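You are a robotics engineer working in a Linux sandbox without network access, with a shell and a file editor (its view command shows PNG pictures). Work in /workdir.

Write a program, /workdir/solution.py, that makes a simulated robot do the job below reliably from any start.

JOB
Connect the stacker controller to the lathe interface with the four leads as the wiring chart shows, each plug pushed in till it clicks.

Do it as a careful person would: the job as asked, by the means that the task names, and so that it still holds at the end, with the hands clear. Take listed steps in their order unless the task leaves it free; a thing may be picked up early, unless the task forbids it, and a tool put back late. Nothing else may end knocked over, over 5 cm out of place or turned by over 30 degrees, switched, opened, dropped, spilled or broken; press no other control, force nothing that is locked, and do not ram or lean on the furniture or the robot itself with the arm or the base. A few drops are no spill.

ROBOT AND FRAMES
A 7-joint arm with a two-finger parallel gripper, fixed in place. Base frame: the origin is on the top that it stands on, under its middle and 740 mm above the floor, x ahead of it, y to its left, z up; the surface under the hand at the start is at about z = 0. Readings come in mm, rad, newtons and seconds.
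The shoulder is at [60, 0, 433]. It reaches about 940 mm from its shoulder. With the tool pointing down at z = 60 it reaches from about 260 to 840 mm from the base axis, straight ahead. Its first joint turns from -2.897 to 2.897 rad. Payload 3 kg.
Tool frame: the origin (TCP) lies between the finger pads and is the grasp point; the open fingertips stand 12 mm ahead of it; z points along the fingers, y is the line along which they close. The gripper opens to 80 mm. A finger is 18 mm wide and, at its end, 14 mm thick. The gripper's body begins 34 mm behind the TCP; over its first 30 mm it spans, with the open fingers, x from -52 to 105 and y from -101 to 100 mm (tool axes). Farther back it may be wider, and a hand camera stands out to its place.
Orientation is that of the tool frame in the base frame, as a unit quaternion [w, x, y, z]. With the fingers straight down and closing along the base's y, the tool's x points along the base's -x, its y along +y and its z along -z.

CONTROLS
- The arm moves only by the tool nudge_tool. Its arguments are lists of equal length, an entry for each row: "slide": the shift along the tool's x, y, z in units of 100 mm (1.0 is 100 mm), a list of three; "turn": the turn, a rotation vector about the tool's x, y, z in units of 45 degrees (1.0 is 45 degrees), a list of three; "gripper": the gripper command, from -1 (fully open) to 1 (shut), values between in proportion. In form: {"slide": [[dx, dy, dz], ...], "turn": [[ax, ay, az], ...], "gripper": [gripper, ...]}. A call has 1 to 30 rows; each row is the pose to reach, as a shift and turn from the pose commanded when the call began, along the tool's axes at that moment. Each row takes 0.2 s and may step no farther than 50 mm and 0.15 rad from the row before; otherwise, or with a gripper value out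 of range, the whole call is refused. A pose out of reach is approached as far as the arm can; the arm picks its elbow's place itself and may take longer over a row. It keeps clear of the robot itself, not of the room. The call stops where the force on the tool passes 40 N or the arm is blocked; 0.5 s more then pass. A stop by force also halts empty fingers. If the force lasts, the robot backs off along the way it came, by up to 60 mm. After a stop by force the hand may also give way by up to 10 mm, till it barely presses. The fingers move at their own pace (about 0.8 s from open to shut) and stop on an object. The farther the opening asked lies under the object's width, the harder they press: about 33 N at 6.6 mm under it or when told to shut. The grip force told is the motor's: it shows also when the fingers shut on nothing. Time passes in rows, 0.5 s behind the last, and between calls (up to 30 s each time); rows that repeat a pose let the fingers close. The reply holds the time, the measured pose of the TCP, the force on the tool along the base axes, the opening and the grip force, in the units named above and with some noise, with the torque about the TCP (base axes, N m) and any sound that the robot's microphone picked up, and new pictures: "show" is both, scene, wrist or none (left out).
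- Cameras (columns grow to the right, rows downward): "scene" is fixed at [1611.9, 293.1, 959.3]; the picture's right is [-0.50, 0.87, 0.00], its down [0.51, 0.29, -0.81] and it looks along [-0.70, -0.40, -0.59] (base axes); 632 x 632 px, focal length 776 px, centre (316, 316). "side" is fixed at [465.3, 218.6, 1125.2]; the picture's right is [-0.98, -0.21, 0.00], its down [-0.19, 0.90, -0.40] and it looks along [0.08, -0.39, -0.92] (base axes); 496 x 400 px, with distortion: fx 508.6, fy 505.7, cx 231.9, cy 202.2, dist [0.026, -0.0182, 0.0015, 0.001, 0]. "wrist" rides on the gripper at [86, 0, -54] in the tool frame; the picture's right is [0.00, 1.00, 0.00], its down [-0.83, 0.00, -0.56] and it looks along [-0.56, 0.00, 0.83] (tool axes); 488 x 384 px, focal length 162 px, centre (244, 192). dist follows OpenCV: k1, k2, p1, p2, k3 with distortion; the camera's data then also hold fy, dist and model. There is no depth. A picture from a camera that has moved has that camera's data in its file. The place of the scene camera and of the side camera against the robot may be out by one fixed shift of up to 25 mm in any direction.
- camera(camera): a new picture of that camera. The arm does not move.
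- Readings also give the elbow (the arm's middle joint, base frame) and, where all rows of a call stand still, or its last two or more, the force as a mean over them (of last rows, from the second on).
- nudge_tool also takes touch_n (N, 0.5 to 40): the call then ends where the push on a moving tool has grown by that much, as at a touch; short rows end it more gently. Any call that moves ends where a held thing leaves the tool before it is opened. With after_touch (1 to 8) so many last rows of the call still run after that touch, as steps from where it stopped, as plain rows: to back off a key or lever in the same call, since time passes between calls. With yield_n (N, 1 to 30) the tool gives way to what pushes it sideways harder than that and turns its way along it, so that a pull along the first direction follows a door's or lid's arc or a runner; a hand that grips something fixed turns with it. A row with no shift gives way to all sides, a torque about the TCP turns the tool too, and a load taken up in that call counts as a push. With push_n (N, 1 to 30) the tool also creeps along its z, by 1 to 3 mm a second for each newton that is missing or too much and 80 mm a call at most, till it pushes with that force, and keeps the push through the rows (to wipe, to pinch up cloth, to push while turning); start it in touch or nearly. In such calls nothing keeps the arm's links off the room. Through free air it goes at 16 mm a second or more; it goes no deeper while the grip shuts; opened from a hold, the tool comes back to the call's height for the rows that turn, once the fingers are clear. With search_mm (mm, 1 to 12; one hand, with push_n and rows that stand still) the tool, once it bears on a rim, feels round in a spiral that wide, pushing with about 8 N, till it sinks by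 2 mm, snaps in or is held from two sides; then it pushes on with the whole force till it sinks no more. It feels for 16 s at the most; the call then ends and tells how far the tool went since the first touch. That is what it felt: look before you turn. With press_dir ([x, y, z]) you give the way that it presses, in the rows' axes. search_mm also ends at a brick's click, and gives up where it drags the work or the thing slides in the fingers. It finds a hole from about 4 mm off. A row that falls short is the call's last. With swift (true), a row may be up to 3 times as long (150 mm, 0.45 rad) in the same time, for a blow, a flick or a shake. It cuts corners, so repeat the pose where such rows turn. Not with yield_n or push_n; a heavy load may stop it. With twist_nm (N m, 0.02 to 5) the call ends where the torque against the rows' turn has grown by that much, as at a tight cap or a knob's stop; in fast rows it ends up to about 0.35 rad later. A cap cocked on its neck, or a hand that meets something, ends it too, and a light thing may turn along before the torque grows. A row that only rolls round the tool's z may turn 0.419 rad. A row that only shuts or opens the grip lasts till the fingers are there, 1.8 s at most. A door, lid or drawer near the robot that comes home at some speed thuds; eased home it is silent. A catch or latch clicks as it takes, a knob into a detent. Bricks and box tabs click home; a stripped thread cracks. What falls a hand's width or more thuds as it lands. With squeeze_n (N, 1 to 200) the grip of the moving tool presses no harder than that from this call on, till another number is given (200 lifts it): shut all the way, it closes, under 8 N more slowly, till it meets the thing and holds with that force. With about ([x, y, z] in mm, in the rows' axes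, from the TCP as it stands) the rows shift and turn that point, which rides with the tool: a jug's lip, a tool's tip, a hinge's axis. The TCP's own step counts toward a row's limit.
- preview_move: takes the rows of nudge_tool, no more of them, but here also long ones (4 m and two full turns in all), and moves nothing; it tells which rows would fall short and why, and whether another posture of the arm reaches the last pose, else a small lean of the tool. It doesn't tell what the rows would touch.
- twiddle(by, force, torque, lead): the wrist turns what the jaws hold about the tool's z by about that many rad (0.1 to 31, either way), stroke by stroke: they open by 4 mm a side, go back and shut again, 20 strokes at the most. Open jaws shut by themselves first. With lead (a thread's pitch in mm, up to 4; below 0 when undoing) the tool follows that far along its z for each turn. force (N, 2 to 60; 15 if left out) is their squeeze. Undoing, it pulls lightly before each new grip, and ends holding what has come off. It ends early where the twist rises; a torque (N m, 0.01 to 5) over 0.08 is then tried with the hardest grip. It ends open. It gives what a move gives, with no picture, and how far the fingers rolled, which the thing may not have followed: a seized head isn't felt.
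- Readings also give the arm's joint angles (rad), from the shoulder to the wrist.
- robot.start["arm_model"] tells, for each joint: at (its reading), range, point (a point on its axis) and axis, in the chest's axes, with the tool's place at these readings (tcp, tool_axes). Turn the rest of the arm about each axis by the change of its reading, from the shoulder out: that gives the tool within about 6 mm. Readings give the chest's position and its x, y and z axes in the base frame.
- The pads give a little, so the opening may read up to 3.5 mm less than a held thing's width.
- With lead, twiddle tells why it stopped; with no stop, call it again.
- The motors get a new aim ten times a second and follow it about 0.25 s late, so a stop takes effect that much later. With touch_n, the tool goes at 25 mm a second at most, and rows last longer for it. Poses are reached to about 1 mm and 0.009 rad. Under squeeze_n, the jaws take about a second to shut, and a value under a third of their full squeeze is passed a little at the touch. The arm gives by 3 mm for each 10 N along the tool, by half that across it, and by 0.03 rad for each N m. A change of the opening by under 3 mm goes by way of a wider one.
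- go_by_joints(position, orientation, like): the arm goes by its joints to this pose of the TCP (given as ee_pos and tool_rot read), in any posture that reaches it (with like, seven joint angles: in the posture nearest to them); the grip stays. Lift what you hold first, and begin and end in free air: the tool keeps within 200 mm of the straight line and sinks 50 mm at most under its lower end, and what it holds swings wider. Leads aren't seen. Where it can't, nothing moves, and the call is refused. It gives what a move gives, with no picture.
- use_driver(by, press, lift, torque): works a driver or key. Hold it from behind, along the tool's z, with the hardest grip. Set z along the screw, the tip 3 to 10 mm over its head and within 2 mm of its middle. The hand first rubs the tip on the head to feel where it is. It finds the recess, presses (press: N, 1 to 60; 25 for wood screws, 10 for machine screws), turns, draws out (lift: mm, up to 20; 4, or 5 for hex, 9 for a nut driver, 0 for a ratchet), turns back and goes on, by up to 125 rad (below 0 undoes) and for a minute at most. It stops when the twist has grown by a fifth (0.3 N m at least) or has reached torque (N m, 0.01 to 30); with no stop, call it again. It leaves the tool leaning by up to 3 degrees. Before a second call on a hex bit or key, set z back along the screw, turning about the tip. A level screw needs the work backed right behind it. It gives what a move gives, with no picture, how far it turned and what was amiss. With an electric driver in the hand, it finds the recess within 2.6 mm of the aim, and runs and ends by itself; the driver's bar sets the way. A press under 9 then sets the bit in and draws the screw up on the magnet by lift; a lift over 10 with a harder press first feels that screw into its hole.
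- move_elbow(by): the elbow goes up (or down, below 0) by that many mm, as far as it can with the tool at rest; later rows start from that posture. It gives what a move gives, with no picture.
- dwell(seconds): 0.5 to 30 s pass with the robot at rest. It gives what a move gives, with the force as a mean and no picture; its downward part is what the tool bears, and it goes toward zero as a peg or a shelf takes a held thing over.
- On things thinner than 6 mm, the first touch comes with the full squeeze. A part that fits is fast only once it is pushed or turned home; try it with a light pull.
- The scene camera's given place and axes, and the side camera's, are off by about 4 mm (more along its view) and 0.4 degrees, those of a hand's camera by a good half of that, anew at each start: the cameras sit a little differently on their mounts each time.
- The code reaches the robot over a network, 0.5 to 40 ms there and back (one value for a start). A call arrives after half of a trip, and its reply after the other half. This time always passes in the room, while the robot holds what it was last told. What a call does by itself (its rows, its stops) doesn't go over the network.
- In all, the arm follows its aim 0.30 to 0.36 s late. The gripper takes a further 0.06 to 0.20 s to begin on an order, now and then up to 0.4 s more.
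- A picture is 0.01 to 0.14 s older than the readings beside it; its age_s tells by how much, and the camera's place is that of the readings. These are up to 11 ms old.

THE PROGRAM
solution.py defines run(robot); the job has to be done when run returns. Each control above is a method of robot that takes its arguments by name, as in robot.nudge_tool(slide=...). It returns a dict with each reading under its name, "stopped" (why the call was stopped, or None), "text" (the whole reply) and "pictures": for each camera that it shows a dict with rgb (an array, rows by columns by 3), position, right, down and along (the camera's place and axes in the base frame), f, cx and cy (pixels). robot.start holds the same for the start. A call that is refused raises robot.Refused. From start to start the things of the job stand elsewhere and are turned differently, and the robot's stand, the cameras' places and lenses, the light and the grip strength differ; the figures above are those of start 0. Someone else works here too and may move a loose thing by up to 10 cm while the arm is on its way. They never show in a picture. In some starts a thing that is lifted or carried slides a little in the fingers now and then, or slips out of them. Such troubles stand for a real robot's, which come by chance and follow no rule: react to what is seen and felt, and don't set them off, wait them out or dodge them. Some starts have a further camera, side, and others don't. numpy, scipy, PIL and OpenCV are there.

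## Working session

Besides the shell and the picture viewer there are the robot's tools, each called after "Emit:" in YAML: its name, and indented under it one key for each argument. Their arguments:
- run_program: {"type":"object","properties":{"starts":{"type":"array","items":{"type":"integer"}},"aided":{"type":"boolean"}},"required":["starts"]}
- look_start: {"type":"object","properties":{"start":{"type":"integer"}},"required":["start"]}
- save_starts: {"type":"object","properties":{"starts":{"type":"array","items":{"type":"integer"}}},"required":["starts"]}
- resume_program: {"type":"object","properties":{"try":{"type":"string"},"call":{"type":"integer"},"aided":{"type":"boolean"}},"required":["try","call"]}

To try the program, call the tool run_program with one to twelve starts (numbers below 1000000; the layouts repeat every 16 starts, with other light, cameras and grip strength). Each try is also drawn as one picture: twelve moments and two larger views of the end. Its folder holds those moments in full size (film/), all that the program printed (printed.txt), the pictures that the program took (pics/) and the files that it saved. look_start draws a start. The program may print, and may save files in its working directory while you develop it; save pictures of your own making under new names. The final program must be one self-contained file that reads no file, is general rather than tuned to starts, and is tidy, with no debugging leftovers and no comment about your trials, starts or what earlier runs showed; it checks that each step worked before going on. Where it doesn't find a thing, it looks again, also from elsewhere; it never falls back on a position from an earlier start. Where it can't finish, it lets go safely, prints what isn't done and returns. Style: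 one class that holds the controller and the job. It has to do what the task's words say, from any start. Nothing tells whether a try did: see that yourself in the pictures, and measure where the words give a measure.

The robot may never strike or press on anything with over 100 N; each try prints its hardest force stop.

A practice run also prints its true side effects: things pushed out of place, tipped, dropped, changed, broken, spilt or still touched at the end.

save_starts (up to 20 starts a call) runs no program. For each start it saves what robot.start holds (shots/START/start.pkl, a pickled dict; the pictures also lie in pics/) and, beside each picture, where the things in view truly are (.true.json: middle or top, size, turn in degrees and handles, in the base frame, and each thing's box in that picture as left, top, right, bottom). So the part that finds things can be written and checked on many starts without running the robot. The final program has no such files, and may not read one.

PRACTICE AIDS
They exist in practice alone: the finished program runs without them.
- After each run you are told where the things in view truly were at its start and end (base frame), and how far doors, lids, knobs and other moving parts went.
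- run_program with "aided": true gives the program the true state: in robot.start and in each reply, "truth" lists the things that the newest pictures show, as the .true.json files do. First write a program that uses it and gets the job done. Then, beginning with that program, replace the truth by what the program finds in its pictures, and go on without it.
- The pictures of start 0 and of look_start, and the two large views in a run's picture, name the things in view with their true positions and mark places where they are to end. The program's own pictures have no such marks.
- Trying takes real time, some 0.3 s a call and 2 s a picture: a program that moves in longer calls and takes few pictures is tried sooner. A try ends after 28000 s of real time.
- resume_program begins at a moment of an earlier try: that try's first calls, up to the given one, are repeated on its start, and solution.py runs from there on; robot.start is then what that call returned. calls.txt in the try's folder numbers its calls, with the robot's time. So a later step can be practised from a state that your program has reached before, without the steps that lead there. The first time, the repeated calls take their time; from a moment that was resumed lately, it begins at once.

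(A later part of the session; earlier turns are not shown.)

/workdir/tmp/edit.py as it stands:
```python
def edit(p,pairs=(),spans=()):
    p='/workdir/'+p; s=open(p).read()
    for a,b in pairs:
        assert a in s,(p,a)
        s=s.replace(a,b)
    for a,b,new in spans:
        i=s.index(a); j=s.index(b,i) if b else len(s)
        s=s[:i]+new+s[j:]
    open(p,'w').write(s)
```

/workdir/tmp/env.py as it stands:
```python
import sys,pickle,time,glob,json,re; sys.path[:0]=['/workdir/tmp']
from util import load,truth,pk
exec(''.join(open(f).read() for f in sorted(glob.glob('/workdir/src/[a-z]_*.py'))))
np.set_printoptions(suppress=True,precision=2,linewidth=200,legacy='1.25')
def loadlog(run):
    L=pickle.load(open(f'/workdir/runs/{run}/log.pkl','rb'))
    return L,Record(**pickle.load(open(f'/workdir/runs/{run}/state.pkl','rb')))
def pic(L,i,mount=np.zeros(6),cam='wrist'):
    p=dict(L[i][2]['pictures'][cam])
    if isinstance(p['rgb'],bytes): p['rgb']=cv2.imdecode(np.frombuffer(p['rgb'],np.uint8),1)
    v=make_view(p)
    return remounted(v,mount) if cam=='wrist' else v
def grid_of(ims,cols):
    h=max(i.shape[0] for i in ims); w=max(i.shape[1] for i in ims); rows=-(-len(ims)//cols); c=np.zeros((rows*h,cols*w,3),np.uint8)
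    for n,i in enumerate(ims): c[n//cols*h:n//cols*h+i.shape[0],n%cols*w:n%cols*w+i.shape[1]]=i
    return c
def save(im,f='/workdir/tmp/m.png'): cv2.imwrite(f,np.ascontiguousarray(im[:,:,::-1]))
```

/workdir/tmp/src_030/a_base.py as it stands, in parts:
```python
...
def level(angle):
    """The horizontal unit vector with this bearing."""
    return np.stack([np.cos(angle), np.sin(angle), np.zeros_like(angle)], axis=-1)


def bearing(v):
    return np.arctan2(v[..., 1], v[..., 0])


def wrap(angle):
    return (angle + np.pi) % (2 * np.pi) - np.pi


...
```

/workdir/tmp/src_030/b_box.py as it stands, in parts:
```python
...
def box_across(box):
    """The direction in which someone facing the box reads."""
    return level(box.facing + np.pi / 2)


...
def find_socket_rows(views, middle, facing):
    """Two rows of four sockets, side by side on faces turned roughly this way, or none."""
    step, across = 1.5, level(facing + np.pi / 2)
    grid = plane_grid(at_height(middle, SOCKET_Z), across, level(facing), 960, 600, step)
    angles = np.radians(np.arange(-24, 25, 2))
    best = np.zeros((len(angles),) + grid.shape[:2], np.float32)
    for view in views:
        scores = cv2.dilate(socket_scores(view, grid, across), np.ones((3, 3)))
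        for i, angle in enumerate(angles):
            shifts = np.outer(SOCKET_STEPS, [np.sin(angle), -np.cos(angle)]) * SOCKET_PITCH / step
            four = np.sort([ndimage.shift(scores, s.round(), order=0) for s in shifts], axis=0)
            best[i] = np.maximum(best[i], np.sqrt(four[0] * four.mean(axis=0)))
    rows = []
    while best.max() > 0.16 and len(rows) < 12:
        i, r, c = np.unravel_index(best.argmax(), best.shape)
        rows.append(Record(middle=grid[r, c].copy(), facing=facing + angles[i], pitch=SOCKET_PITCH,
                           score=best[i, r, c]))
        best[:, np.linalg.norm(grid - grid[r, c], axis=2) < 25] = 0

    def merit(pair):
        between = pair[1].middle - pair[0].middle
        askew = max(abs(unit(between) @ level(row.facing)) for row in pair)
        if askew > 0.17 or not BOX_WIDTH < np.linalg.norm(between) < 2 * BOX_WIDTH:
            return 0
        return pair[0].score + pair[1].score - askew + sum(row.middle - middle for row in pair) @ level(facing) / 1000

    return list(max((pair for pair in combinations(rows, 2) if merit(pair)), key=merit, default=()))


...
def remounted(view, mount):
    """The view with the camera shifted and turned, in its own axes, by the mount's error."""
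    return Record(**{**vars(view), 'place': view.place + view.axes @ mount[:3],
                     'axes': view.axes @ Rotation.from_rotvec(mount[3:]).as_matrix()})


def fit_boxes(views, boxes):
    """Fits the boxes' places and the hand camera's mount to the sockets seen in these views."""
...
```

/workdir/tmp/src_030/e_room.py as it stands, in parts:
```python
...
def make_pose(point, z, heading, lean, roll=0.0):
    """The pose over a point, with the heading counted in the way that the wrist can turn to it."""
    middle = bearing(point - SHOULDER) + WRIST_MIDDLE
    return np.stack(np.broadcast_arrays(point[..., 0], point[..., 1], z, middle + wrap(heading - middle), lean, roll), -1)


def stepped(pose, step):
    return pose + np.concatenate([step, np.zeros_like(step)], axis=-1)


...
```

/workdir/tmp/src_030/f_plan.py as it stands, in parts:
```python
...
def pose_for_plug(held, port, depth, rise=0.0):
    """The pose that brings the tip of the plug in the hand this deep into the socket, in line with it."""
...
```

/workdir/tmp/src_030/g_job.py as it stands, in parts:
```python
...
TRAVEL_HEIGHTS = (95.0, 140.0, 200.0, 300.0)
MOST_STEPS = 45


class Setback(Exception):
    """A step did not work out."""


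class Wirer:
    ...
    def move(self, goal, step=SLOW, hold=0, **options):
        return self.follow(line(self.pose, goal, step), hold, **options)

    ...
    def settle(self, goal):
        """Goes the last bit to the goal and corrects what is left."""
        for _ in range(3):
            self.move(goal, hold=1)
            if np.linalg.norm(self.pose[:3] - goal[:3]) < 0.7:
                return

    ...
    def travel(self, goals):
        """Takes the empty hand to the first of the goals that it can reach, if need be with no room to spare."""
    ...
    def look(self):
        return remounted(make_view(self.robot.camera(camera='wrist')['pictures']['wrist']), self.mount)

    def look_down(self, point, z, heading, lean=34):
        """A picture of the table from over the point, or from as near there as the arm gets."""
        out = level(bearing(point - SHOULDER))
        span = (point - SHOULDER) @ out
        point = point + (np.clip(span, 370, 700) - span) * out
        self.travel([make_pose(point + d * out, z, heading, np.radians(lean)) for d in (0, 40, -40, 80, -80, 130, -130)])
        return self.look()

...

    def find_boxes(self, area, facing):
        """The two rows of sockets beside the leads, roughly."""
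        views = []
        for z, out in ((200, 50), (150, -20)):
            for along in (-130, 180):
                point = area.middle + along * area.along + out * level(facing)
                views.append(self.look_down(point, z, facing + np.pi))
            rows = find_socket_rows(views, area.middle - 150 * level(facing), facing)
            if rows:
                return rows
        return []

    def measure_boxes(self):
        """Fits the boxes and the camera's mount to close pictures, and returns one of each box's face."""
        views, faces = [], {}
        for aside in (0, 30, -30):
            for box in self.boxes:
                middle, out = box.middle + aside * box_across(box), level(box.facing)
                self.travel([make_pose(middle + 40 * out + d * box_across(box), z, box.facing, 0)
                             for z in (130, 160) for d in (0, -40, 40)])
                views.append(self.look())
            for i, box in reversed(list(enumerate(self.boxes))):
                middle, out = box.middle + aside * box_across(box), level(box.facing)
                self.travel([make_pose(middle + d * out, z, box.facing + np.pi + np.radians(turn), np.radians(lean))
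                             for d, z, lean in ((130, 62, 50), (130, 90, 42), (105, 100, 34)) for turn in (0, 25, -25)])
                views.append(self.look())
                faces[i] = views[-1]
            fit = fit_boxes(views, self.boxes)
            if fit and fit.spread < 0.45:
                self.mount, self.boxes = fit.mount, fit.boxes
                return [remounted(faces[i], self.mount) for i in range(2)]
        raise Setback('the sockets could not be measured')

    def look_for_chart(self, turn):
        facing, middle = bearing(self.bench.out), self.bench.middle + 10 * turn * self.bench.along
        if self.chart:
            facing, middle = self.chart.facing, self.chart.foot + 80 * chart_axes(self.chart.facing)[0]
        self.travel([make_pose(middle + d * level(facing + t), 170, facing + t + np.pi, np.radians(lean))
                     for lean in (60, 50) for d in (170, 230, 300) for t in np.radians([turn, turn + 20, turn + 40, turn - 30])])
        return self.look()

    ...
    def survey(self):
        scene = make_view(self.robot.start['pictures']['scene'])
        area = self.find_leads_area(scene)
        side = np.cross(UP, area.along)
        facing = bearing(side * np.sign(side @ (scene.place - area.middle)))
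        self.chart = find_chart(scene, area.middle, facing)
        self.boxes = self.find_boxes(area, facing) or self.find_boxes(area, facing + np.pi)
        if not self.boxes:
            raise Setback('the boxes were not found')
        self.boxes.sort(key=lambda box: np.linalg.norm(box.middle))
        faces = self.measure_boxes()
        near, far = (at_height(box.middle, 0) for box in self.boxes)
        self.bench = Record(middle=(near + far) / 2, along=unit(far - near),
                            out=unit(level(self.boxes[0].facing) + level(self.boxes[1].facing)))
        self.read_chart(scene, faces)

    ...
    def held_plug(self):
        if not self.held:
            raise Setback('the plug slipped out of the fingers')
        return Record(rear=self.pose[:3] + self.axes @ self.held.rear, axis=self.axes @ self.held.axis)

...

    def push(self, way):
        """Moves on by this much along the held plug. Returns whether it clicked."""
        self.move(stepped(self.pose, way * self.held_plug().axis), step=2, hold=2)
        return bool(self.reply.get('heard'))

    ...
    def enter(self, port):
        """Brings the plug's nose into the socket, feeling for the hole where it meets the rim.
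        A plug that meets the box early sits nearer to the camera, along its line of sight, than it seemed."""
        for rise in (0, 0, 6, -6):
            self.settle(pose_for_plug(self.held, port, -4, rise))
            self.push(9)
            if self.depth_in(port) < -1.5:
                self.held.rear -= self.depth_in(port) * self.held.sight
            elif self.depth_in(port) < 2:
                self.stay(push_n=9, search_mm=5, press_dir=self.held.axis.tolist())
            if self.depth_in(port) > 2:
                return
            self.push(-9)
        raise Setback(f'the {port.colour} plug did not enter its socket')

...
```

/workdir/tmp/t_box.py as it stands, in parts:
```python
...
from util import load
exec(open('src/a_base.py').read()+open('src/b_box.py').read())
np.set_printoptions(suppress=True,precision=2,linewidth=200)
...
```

```bash
cd /workdir && cat > tmp/conf.py <<'E'
exec(open('/workdir/tmp/env.py').read())
from multiprocessing import Pool
def one(r):
    L,S=loadlog(r)
    if not S.boxes or S.bench is None: return r+' none'
    cams=[i for i,x in enumerate(L) if x[0]=='camera']
    V=[pic(L,i) for i in cams[:10]]
    # top looks: lean 0 and z<170
    top=[v for v in V if abs(v.axes[2,2]+0.83)<0.03 and v.place[2]<230][:2]
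    f=bearing(S.bench.out); t=time.time()
    rows=find_socket_rows(top,S.bench.middle,f)
    rows.sort(key=lambda b:np.linalg.norm(b.middle))
    return r+' %d '%len(top)+' '.join('%.2f/%2.0f/%.0f'%(b.score,np.linalg.norm(b.middle-t.middle),np.degrees(wrap(b.facing-t.facing))) for b,t in zip(rows,S.boxes))+' %.1fs'%(time.time()-t)
if __name__=='__main__':
    with Pool(2) as p: print('\n'.join(p.map(one,[r.split('/')[-1] for r in sorted(glob.glob('/workdir/runs/030_*')+glob.glob('/workdir/runs/025_*')+glob.glob('/workdir/runs/023_*'))])))
E
python3 tmp/conf.py
```

```text
023_start16 2 0.50/ 4/0 0.50/ 4/-2 1.6s
023_start17 2 0.50/ 5/-0 0.50/ 5/-2 1.5s
023_start18 2 0.50/ 6/-0 0.50/ 5/-2 1.5s
023_start19 2 0.50/ 6/-2 0.50/ 6/-2 1.5s
023_start20 2 0.50/ 3/-2 0.50/ 4/-2 1.5s
023_start21 2 0.50/ 2/-0 0.50/ 3/-2 1.6s
023_start22 2 0.50/ 5/-2 0.50/ 6/-2 1.4s
023_start23 2 0.50/ 2/-2 0.50/ 3/-2 1.5s
023_start24 2 0.50/ 3/-2 0.50/ 4/-2 1.5s
023_start25 2 0.50/ 7/-0 0.50/ 7/-2 1.5s
023_start26 2 0.50/ 5/0 0.50/ 7/-2 1.5s
023_start27 2 0.36/ 3/-0 0.50/ 1/0 1.5s
025_start28 2 0.50/ 3/-0 0.50/ 3/-2 1.5s
025_start29 2 0.50/ 5/-2 0.50/ 6/0 1.5s
025_start30 2 0.50/ 2/-0 0.50/ 2/0 1.5s
025_start31 2 0.50/ 1/0 0.50/ 2/-2 1.5s
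025_start32 2 0.50/ 3/0 0.50/ 2/-2 1.5s
025_start33 2 0.50/ 5/-2 0.50/ 5/-2 1.5s
025_start34 2 0.50/ 5/-2 0.50/ 4/-2 1.6s
025_start35 2 0.50/ 5/0 0.50/ 4/-2 1.5s
025_start36 2 0.50/ 5/-2 0.50/ 7/-2 1.5s
025_start37 2 0.50/ 5/-0 0.50/ 2/-2 1.5s
025_start38 2 0.50/ 6/-0 0.50/ 6/-2 1.5s
025_start39 2 0.50/ 2/-2 0.50/ 1/-2 1.4s
030_start40 none
030_start41 2 0.50/ 3/-2 0.50/ 5/-2 1.5s
030_start42 2 0.50/ 3/-2 0.50/ 3/-2 1.5s
030_start43 2 0.50/ 5/-2 0.50/ 5/-2 1.5s
030_start44 2 0.50/ 1/-2 0.50/ 2/-2 1.5s
030_start45 2 0.50/ 1/-2 0.50/ 3/-2 1.4s
030_start46 2 0.50/ 6/-2 0.50/ 7/-2 1.4s
030_start47 none
030_start48 2 0.50/ 4/-2 0.50/ 6/-2 1.4s
030_start49 2 0.50/ 2/-0 0.50/ 3/-2 1.4s
030_start50 2 0.50/ 2/-0 0.50/ 2/-2 1.5s
030_start51 2 0.50/ 4/-0 0.50/ 3/-2 1.5s
```

```bash
cd /workdir && grep -E '^@|^!|gap_at' runs/030_start50/log.txt | cut -c1-170; cat runs/030_start50/printed.txt | head -30
```

```text
@ PLAN 1 blue shift cost 103 [ 461.9 -166.8   13.   171.     0.     0. ] top 78
@ PLAN 3 red shift cost 110 [  60.6 -332.8   15.7    0.    25.     0. ] top 81
@ PLAN 5 red lathe cost 157 [   6.5 -281.2   15.7  157.5   25.     0. ] top 440
@ PLAN 7 red stacker cost 98 [ 519.5 -235.7   15.7  270.    25.     0. ] top 119
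@ PLAN 9 blue stacker cost 236 [ 784.6 -224.4   15.7  345.    25.     0. ] top 119
@ PLAN 11 blue lathe cost 19 [ 238.5 -140.5   15.7  195.    25.     0. ] top 110
@ PLAN 13 green shift cost 62 [ 710.6 -151.    13.   195.     0.     0. ] top 78
@ PLAN 15 yellow stacker cost 272 [ 682.5 -232.7   15.7  360.    25.     0. ] top 260
@ PLAN 17 green shift cost 100 [782.6 -81.1  13.  202.5   0.    0. ] top 78
@ PLAN 19 yellow lathe cost 109 [ 212.5 -266.7   15.7  187.5   25.     0. ] top 119
! plan the lead caught on something
= gap_at 1.84 (0.1s)
= gap_at 1.87 (0.0s)
= gap_at 0.77 (0.0s)
= gap_at 0.83 (0.0s)
= gap_at 0.39 (0.0s)
@ PLAN 21 yellow shift cost 198 [ 412.5 -177.    13.   205.     0.     0. ] top 78
@ PLAN 23 yellow lathe cost 100 [ 402.3 -196.1   15.7  217.5   25.     0. ] top 119
@ PLAN 25 green lathe cost 366 [ 296.5 -210.6   15.7  187.5   25.     0. ] top 440
! take the fingers landed on something
! plan the fingers landed on something
@ PLAN 27 green shift cost 379 [792.7 -45.3  13.  217.5   0.    0. ] top 78
@ PLAN 29 green shift cost 411 [790.6  -7.2  13.  210.    0.    0. ] top 78
@ PLAN 31 green shift cost 427 [764.7  24.7  13.  217.5   0.    0. ] top 78
@ PLAN 33 green stacker cost 319 [804.5 -38.9  15.7 375.   25.    0. ] top 360
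@ PLAN 35 green shift cost 144 [ 525.2 -208.6   13.   238.     0.     0. ] top 78
@ PLAN 37 green lathe cost 103 [ 496.3 -242.1   15.7  217.5   25.     0. ] top 119
! enter the green plug did not enter its socket
! plan the green plug did not enter its socket
@ PLAN 39 green shift cost 131 [ 564.1 -196.7   13.   215.5    0.     0. ] top 78
@ PLAN 41 green lathe cost 14 [ 563.8 -241.8   15.7  255.    25.     0. ] top 119
= gap_at 0.71 (0.0s)
= gap_at 1.48 (0.1s)
= gap_at 1.70 (0.1s)
= gap_at 0.79 (0.0s)
= gap_at 1.36 (0.0s)
= gap_at 1.64 (0.1s)
= gap_at 1.37 (0.0s)
= gap_at 0.99 (0.0s)
Trying again: the lead caught on something.
Trying again: the fingers landed on something.
Trying again: the green plug did not enter its socket.
All four leads are connected as the chart shows.
steps 21
real 1543 calls 449
```

```bash
cd /workdir && cat > tmp/e1.py <<'E'
exec(open('/workdir/tmp/edit.py').read())
edit('src/g_job.py', spans=[
('    def find_boxes(self, area, facing):', '    def look_for_chart(self, turn):', '''    def find_boxes(self, area, facing):
        """Finds the boxes beside the leads and measures them. Returns a picture of each box's face."""
        for turn, z, out, lean in BOX_LOOKS:
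            way = facing + np.radians(turn)
            try:
                views = [self.look_down(area.middle + along * area.along + out * level(way), z, way + np.pi, lean)
                         for along in (-130, 180)]
                rows = find_socket_rows(views, area.middle - 150 * level(way), way)
                if rows:
                    self.boxes = rows
                    return self.measure_boxes(way)
            except Setback as setback:
                print(f'Looking again: {setback}.')
        raise Setback('the boxes were not found')

    def look_over(self, box, aside):
        middle = box.middle + 40 * level(box.facing) + aside * box_across(box)
        self.travel([make_pose(middle + d * box_across(box), z, box.facing, 0) for z in (130, 160) for d in (0, -40, 40)])
        return self.look()

    def look_before(self, box, aside):
        middle, out = box.middle + aside * box_across(box), level(box.facing)
        self.travel([make_pose(middle + d * out, z, box.facing + np.pi + np.radians(turn), np.radians(lean))
                     for d, z, lean in ((130, 62, 50), (130, 90, 42), (105, 100, 34)) for turn in (0, 25, -25)])
        return self.look()

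    def measure_boxes(self, facing):
        """Fits the boxes and the camera's mount to close pictures, and returns one of each box's face."""
        views = [self.look_over(box, 0) for box in self.boxes]
        rows = find_socket_rows(views, (self.boxes[0].middle + self.boxes[1].middle) / 2, facing)
        if not rows or any(np.linalg.norm(row.middle - box.middle) > 25 for row, box in zip(rows, self.boxes)):
            raise Setback('the sockets are not where they seemed to be')
        for aside in (0, 30, -30):
            views += [self.look_over(box, aside) for box in self.boxes if aside]
            faces = [self.look_before(box, aside) for box in self.boxes[::-1]][::-1]
            views += faces
            fit = fit_boxes(views, self.boxes)
            if fit and fit.spread < 0.45:
                self.mount, self.boxes = fit.mount, fit.boxes
                return [remounted(face, self.mount) for face in faces]
        raise Setback('the sockets could not be measured')

'''),
('        self.boxes = self.find_boxes(area, facing) or', '        near, far = (at_height', '''        faces = self.find_boxes(area, facing)
''')],
pairs=[('MOST_STEPS = 45\n', '''MOST_STEPS = 45

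# Where the hand looks for the boxes from: side of the leads (degrees), height, way out from the leads, lean (degrees).
BOX_LOOKS = [(0, 140, 90, 45), (0, 140, 10, 45), (0, 200, 50, 34), (180, 200, 50, 34), (0, 140, 170, 45),
             (180, 140, 90, 45)]
''')])
edit('src/b_box.py', pairs=[
('''    """Two rows of four sockets, side by side on faces turned roughly this way, or none."""''',
 '''    """Two rows of four sockets side by side on faces turned roughly this way, the nearer first, or none."""'''),
('''    return list(max((pair for pair in combinations(rows, 2) if merit(pair)), key=merit, default=()))''',
 '''    pair = max((pair for pair in combinations(rows, 2) if merit(pair)), key=merit, default=())
    return sorted(pair, key=lambda row: np.linalg.norm(row.middle))''')])
E
python3 tmp/e1.py && tmp/build.sh main; awk '/@ PLAN 37/,/@ PLAN 39/' runs/030_start50/log.txt | cut -c1-230 | head -70
```

```text
built
@ PLAN 37 green lathe cost 103 [ 496.3 -242.1   15.7  217.5   25.     0. ] top 119
> take
   #376 camera pic 376
= fit_plug {rear=[ 521.  -224.7    7. ] axis=<-151.3,0.0>} (0.1s)
   #377 nudge 4  t 1141.8 [504.7, -234.0, 37.0] F [-0.6, -0.1, -0.1] w 22.1 j [-0.9  0.9  0.5  2.  -1.   0.9 -0.2]  
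   #378 nudge 13 {'touch_n': 3} t 1145.0 [504.2, -234.0, 21.1] F [0.0, -0.8, 0.4] w 22.1 j [-0.9  0.9  0.4  2.  -1.   0.9 -0.2]  
   #379 nudge 3  t 1146.5 [504.3, -234.1, 21.1] F [1.2, -0.8, -0.3] w 13.5 j [-0.9  0.9  0.4  2.  -1.   0.9 -0.2]  
   #380 nudge 19 {'touch_n': 5.0} t 1164.8 [189.5, -332.6, 58.9] F [0.5, 0.6, 0.6] w 13.5 j [-1.5  0.6  0.2  2.5 -2.6  0.4 -0.3]  
   #381 camera pic 381
= fit_plug {rear=[ 189.4 -312.9   44.8] axis=<-89.7,0.1>} (0.0s)
  HELD tip [33.28, -0.02, -14.03] rear [-19.72, 0.0, -14.14]
> enter
   #382 nudge 5  t 1166.5 [190.3, -359.3, 63.6] F [-0.7, 9.0, -0.2] w 13.5 j [-1.5  0.6  0.2  2.5 -2.6  0.4 -0.3]  
   #383 nudge 2  t 1167.6 [190.0, -360.0, 63.0] F [0.3, 18.8, -2.2] w 13.5 j [-1.5  0.6  0.2  2.5 -2.6  0.4 -0.4]  
   #384 nudge 2  t 1168.6 [190.2, -360.2, 63.0] F [1.1, 22.3, -4.6] w 13.5 j [-1.5  0.6  0.2  2.5 -2.6  0.4 -0.3]  
   #385 nudge 7  t 1170.7 [189.7, -367.3, 61.3] F [-0.3, 26.6, -8.3] w 13.5 j [-1.5  0.6  0.2  2.4 -2.6  0.4 -0.4]  
= depth_in -0.35 (0.0s)
= depth_in -0.35 (0.0s)
   #386 nudge 3 {'push_n': 9, 'search_mm': 5, 'press_dir': [0.9065414641177681, 0.00043267767436166115, 0.422116555734602]} t 1187.5 [184.2, -367.8, 61.6] F [0.6, 9.5, 2.8] w 13.4 j [-1.5  0.6  0.2  2.5 -2.6  0.4 -0.3]  
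= depth_in 0.50 (0.0s)
   #387 nudge 7  t 1189.6 [184.6, -362.9, 60.3] F [0.1, 0.2, -0.7] w 13.4 j [-1.5  0.6  0.2  2.5 -2.6  0.4 -0.3]  
   #388 nudge 2  t 1190.6 [190.1, -363.0, 63.6] F [0.3, 0.4, 1.2] w 13.4 j [-1.5  0.6  0.2  2.5 -2.6  0.4 -0.3]  
   #389 nudge 2  t 1191.7 [189.1, -363.4, 64.7] F [0.1, 1.1, -0.2] w 13.4 j [-1.5  0.6  0.2  2.5 -2.6  0.4 -0.3]  
   #390 nudge 2  t 1192.7 [189.6, -364.1, 64.5] F [-0.2, -0.5, 0.2] w 13.4 j [-1.5  0.6  0.2  2.5 -2.6  0.4 -0.3]  
   #391 nudge 7  t 1194.8 [190.1, -367.6, 64.2] F [-1.0, 9.2, 0.5] w 13.4 j [-1.5  0.6  0.2  2.4 -2.6  0.3 -0.3]  
= depth_in -0.05 (0.0s)
= depth_in -0.05 (0.0s)
   #392 nudge 3 {'push_n': 9, 'search_mm': 5, 'press_dir': [0.9065414641177681, 0.00043267767436166115, 0.422116555734602]} t 1211.6 [187.4, -367.6, 68.9] F [2.0, 8.5, 2.0] w 13.4 j [-1.5  0.6  0.2  2.5 -2.6  0.3 -0.3]  
= depth_in -0.01 (0.0s)
   #393 nudge 7  t 1213.7 [186.2, -361.6, 68.9] F [-0.4, -1.0, -0.5] w 13.4 j [-1.5  0.5  0.2  2.5 -2.6  0.3 -0.3]  
   #394 nudge 2  t 1214.7 [189.6, -363.4, 69.8] F [-0.5, 0.7, 0.0] w 13.4 j [-1.5  0.5  0.2  2.5 -2.6  0.3 -0.3]  
   #395 nudge 7  t 1216.8 [189.9, -367.5, 69.3] F [0.1, 13.2, 0.0] w 13.4 j [-1.5  0.6  0.1  2.5 -2.6  0.3 -0.3]  
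= depth_in -0.13 (0.0s)
= depth_in -0.13 (0.0s)
   #396 nudge 3 {'push_n': 9, 'search_mm': 5, 'press_dir': [0.9065414641177681, 0.00043267767436166115, 0.422116555734602]} t 1233.6 [187.6, -367.7, 74.2] F [3.4, 7.8, 1.5] w 13.4 j [-1.4  0.5  0.1  2.5 -2.6  0.3 -0.3]  
= depth_in 0.08 (0.0s)
   #397 nudge 7  t 1235.7 [185.7, -362.3, 74.6] F [0.2, 0.6, 0.0] w 13.4 j [-1.4  0.5  0.1  2.5 -2.6  0.3 -0.3]  
   #398 nudge 3  t 1236.9 [190.0, -363.7, 58.3] F [-0.1, 0.6, 0.1] w 13.4 j [-1.4  0.6  0.2  2.4 -2.6  0.4 -0.3]  
   #399 nudge 7  t 1239.0 [190.4, -367.8, 58.0] F [-1.4, 10.8, -0.3] w 13.4 j [-1.4  0.6  0.1  2.4 -2.6  0.3 -0.3]  
= depth_in 0.13 (0.0s)
= depth_in 0.13 (0.0s)
   #400 nudge 3 {'push_n': 9, 'search_mm': 5, 'press_dir': [0.9065414641177681, 0.00043267767436166115, 0.422116555734602]} t 1255.8 [188.0, -367.7, 62.8] F [2.4, 9.0, 0.5] w 13.4 j [-1.4  0.6  0.1  2.4 -2.6  0.3 -0.3]  
= depth_in 0.05 (0.0s)
   #401 nudge 7  t 1257.9 [186.3, -363.5, 63.4] F [-0.5, 0.0, 0.0] w 13.4 j [-1.4  0.6  0.1  2.5 -2.6  0.3 -0.3]  
! enter the green plug did not enter its socket
! plan the green plug did not enter its socket
> recover
= depth_in -4.31 (0.0s)
   #402 nudge 7  t 1259.9 [186.8, -337.9, 62.9] F [0.4, -0.2, 0.1] w 13.4 j [-1.4  0.5  0.2  2.5 -2.6  0.4 -0.3]  
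   #403 nudge 20 {'touch_n': 5.0} t 1277.4 [504.4, -235.9, 46.1] F [0.2, 0.5, -0.6] w 13.4 j [-0.8  0.8  0.4  2.  -0.9  0.9 -0.2]  
   #404 nudge 7 {'touch_n': 3} t 1279.5 [504.5, -236.0, 23.6] F [-0.5, 0.8, 0.2] w 13.4 j [-0.8  0.9  0.4  2.  -1.   0.9 -0.2]  
   #405 nudge 3  t 1281.1 [504.7, -236.0, 22.5] F [-0.6, -0.1, -0.1] w 22.0 j [-0.8  0.9  0.4  2.  -1.   0.9 -0.2]  
   #406 nudge 5  t 1282.7 [523.3, -226.1, 67.8] F [0.1, 0.4, -0.7] w 22.0 j [-0.8  0.8  0.4  2.  -0.9  0.9 -0.2]  
> see_leads
   #407 nudge 14  t 1286.2 [530.2, -90.9, 215.4] F [-0.5, -0.3, -0.3] w 22.0 j [-0.8  0.3  0.8  2.4 -1.1  0.8 -0.8]  
   #408 camera pic 408
   #409 nudge 9  t 1288.7 [353.4, -223.0, 214.2] F [0.5, 0.9, -0.3] w 22.0 j [-1.1 -0.   0.5  2.8 -1.4  0.4 -0.9]  
   #410 camera pic 410
   #411 nudge 8  t 1291.9 [511.8, -168.0, 159.4] F [-0.1, -0.1, 0.3] w 22.0 j [-0.9  0.5  0.6  2.4 -1.4  0.7 -0.7]  
   #412 camera pic 412
= see_leads [{colour=green seated=[{colour=green side=stacker hole=[ 409.9 -400.8   50. ] facing=1.57 roll=0.00 seated=True pressed_again=False}] ends=[{rear=[ 513.4 -228.6    7. ] axis=<-142.5,0.0> seen=True}]}] (2.2s)
   #413 nudge 15  t 1305.3 [566.4, -196.9, 53.4] F [0.7, 0.3, -0.5] w 22.0 j [-1.   0.9  0.5  2.  -1.   0.5 -0.3]  
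@ PLAN 39 green shift cost 131 [ 564.1 -196.7   13.   215.5    0.     0. ] top 78
```

```bash
cd /workdir && cat tmp/ent2.py | head -30; python3 tmp/ent2.py 030 | tail -40 | cut -c1-200
```

```text
import sys,glob,re
for r in sorted(x for a in sys.argv[1:] for x in glob.glob(f'/workdir/runs/{a}*')):
    t=open(r+'/log.txt').read()
    for m in re.finditer(r'HELD tip (\[.*?\]).*?\n> enter\n(.*?)(> push_home|! enter)(.*?)(> see_leads|> check_seats|> recover)',t,re.S):
        d=[float(x) for x in re.findall(r'depth_in (-?[\d.]+)',m.group(2))]
        tip=eval(m.group(1))
        if d[0]<2 or tip[2]<-12:
            P=re.findall(r' t [\d.]+ \[(.*?)\] F \[(.*?)\]',m.group(2)); Q=re.findall(r' t [\d.]+ \[(.*?)\] F \[(.*?)\]',m.group(4))
            print(r.split('/')[-1],m.group(1),d,'z',[p[0].split(', ')[2] for p in P],'home',[(q[0].split(', ')[2],q[1]) for q in Q[:2]], re.findall(r'depth_in (-?[\d.]+)',m.group(4)), 'snap' in m.group(4))
030_start41 [35.78, -0.01, -13.27] [0.32, 0.32, 8.99] z ['64.2', '63.9', '62.1', '61.7', '62.2'] home [('61.2', '-5.7, 16.4, 3.4'), ('61.0', '-5.8, 4.6, 1.7')] ['8.99'] True
030_start42 [33.65, -0.07, -13.68] [-0.45, -0.45, 5.62] z ['63.9', '64.0', '63.9', '62.9'] home [('63.0', '6.4, 10.1, 0.4'), ('62.9', '3.0, 6.0, 0.8')] ['5.62'] True
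030_start43 [34.85, 0.13, -9.76] [-0.31, -0.31, 5.49] z ['59.9', '59.7', '56.8'] home [('57.4', '-3.4, 11.5, 1.9'), ('57.3', '-0.6, 6.1, 0.6')] ['5.49'] True
030_start44 [36.84, 0.13, -13.76] [3.13, 3.13, 3.13] z ['63.7', '63.6', '63.5'] home [('63.7', '-4.9, 20.9, 0.0'), ('63.3', '0.0, 0.5, -3.6')] ['3.13'] True
030_start44 [33.78, 0.02, -12.91] [-0.08, -0.08, 5.78] z ['62.6', '63.5', '62.3', '63.0', '61.5'] home [('62.1', '-0.4, 14.8, 2.2'), ('61.8', '-0.3, 1.2, -1.3')] ['5.78'] True
030_start45 [33.52, -0.12, -13.6] [-2.74, -2.74, 0.03, 4.26, 4.26, 4.26] z ['63.6', '63.6', '63.5', '63.5', '56.3', '57.8', '56.8', '57.1'] home [('57.5', '-8.6, 19.1, 6.1'), ('57.4', '-1.8, 3.4, 3.1'
030_start46 [34.33, 0.14, -12.62] [-2.12, -2.12, 0.04, 3.39, 3.39, 3.39] z ['62.5', '63.5', '62.6', '62.4', '62.7', '57.8', '57.5', '57.4', '57.9'] home [('58.1', '-18.3, 12.2, 3.5'), ('57.8', '-3.9, 
030_start46 [32.71, 0.07, -12.63] [-1.32, -1.32, 3.8] z ['62.8', '63.5', '62.4', '62.0', '59.8'] home [('60.3', '-13.1, 10.8, 3.1'), ('60.1', '-2.6, 1.8, -0.1')] ['3.80'] True
030_start48 [35.34, 0.12, -9.68] [0.12, 0.12, 6.31] z ['60.0', '60.2', '58.9'] home [('59.1', '-3.4, 14.1, 2.7'), ('59.0', '-1.9, 1.9, 0.6')] ['6.31'] True
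030_start48 [32.16, 0.1, -9.27] [-0.26, -0.26, 5.22] z ['58.9', '59.2', '56.3'] home [('56.7', '-4.2, 17.8, 3.7'), ('56.7', '0.9, 0.2, -0.2')] ['5.22'] True
030_start49 [34.02, -0.13, -13.44] [2.86, 2.86, 2.86] z ['64.9', '62.8', '63.9', '64.7'] home [('64.1', '-19.4, -0.4, -1.3'), ('63.9', '-4.6, 1.0, -0.4')] ['2.86'] True
030_start50 [31.86, -0.09, -13.85] [-1.69, -1.69, 0.0, 2.97, 2.97, 2.97] z ['63.4', '64.2', '64.1', '63.4', '63.7', '60.5', '60.2'] home [('59.7', '-6.9, 23.4, 3.7'), ('59.5', '0.3, 0.8, -3.7')] ['2.9
030_start50 [35.38, -0.0, -13.49] [2.63, 2.63, 2.63] z ['63.0', '64.0', '62.9', '62.9'] home [('63.0', '-0.9, 20.0, 2.3'), ('62.7', '0.2, 2.6, 0.5')] ['2.63'] True
030_start50 [33.28, -0.02, -14.03] [-0.35, -0.35, 0.5, -0.05, -0.05, -0.01, -0.13, -0.13, 0.08, 0.13, 0.13, 0.05] z ['63.6', '63.0', '63.0', '61.3', '61.6', '60.3', '63.6', '64.7', '64.5', '64.2', '68
```

```bash
cd /workdir && cat > tmp/e2.py <<'E'
exec(open('/workdir/tmp/edit.py').read())
edit('src/g_job.py', pairs=[
('''    def push(self, way):
        """Moves on by this much along the held plug. Returns whether it clicked."""
        self.move(stepped(self.pose, way * self.held_plug().axis), step=2, hold=2)''',
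'''    def push(self, way, **options):
        """Moves on by this much along the held plug. Returns whether it clicked."""
        self.move(stepped(self.pose, way * self.held_plug().axis), step=2, hold=2, **options)'''),
('''            self.settle(pose_for_plug(self.held, port, -4, rise))
            self.push(9)
''','''            self.settle(pose_for_plug(self.held, port, -10, rise))
            self.push(15, touch_n=10)
'''),
('''            self.push(-9)
''','''            self.push(-12)
''')])
E
python3 tmp/e2.py && tmp/build.sh main
```

```text
built
```

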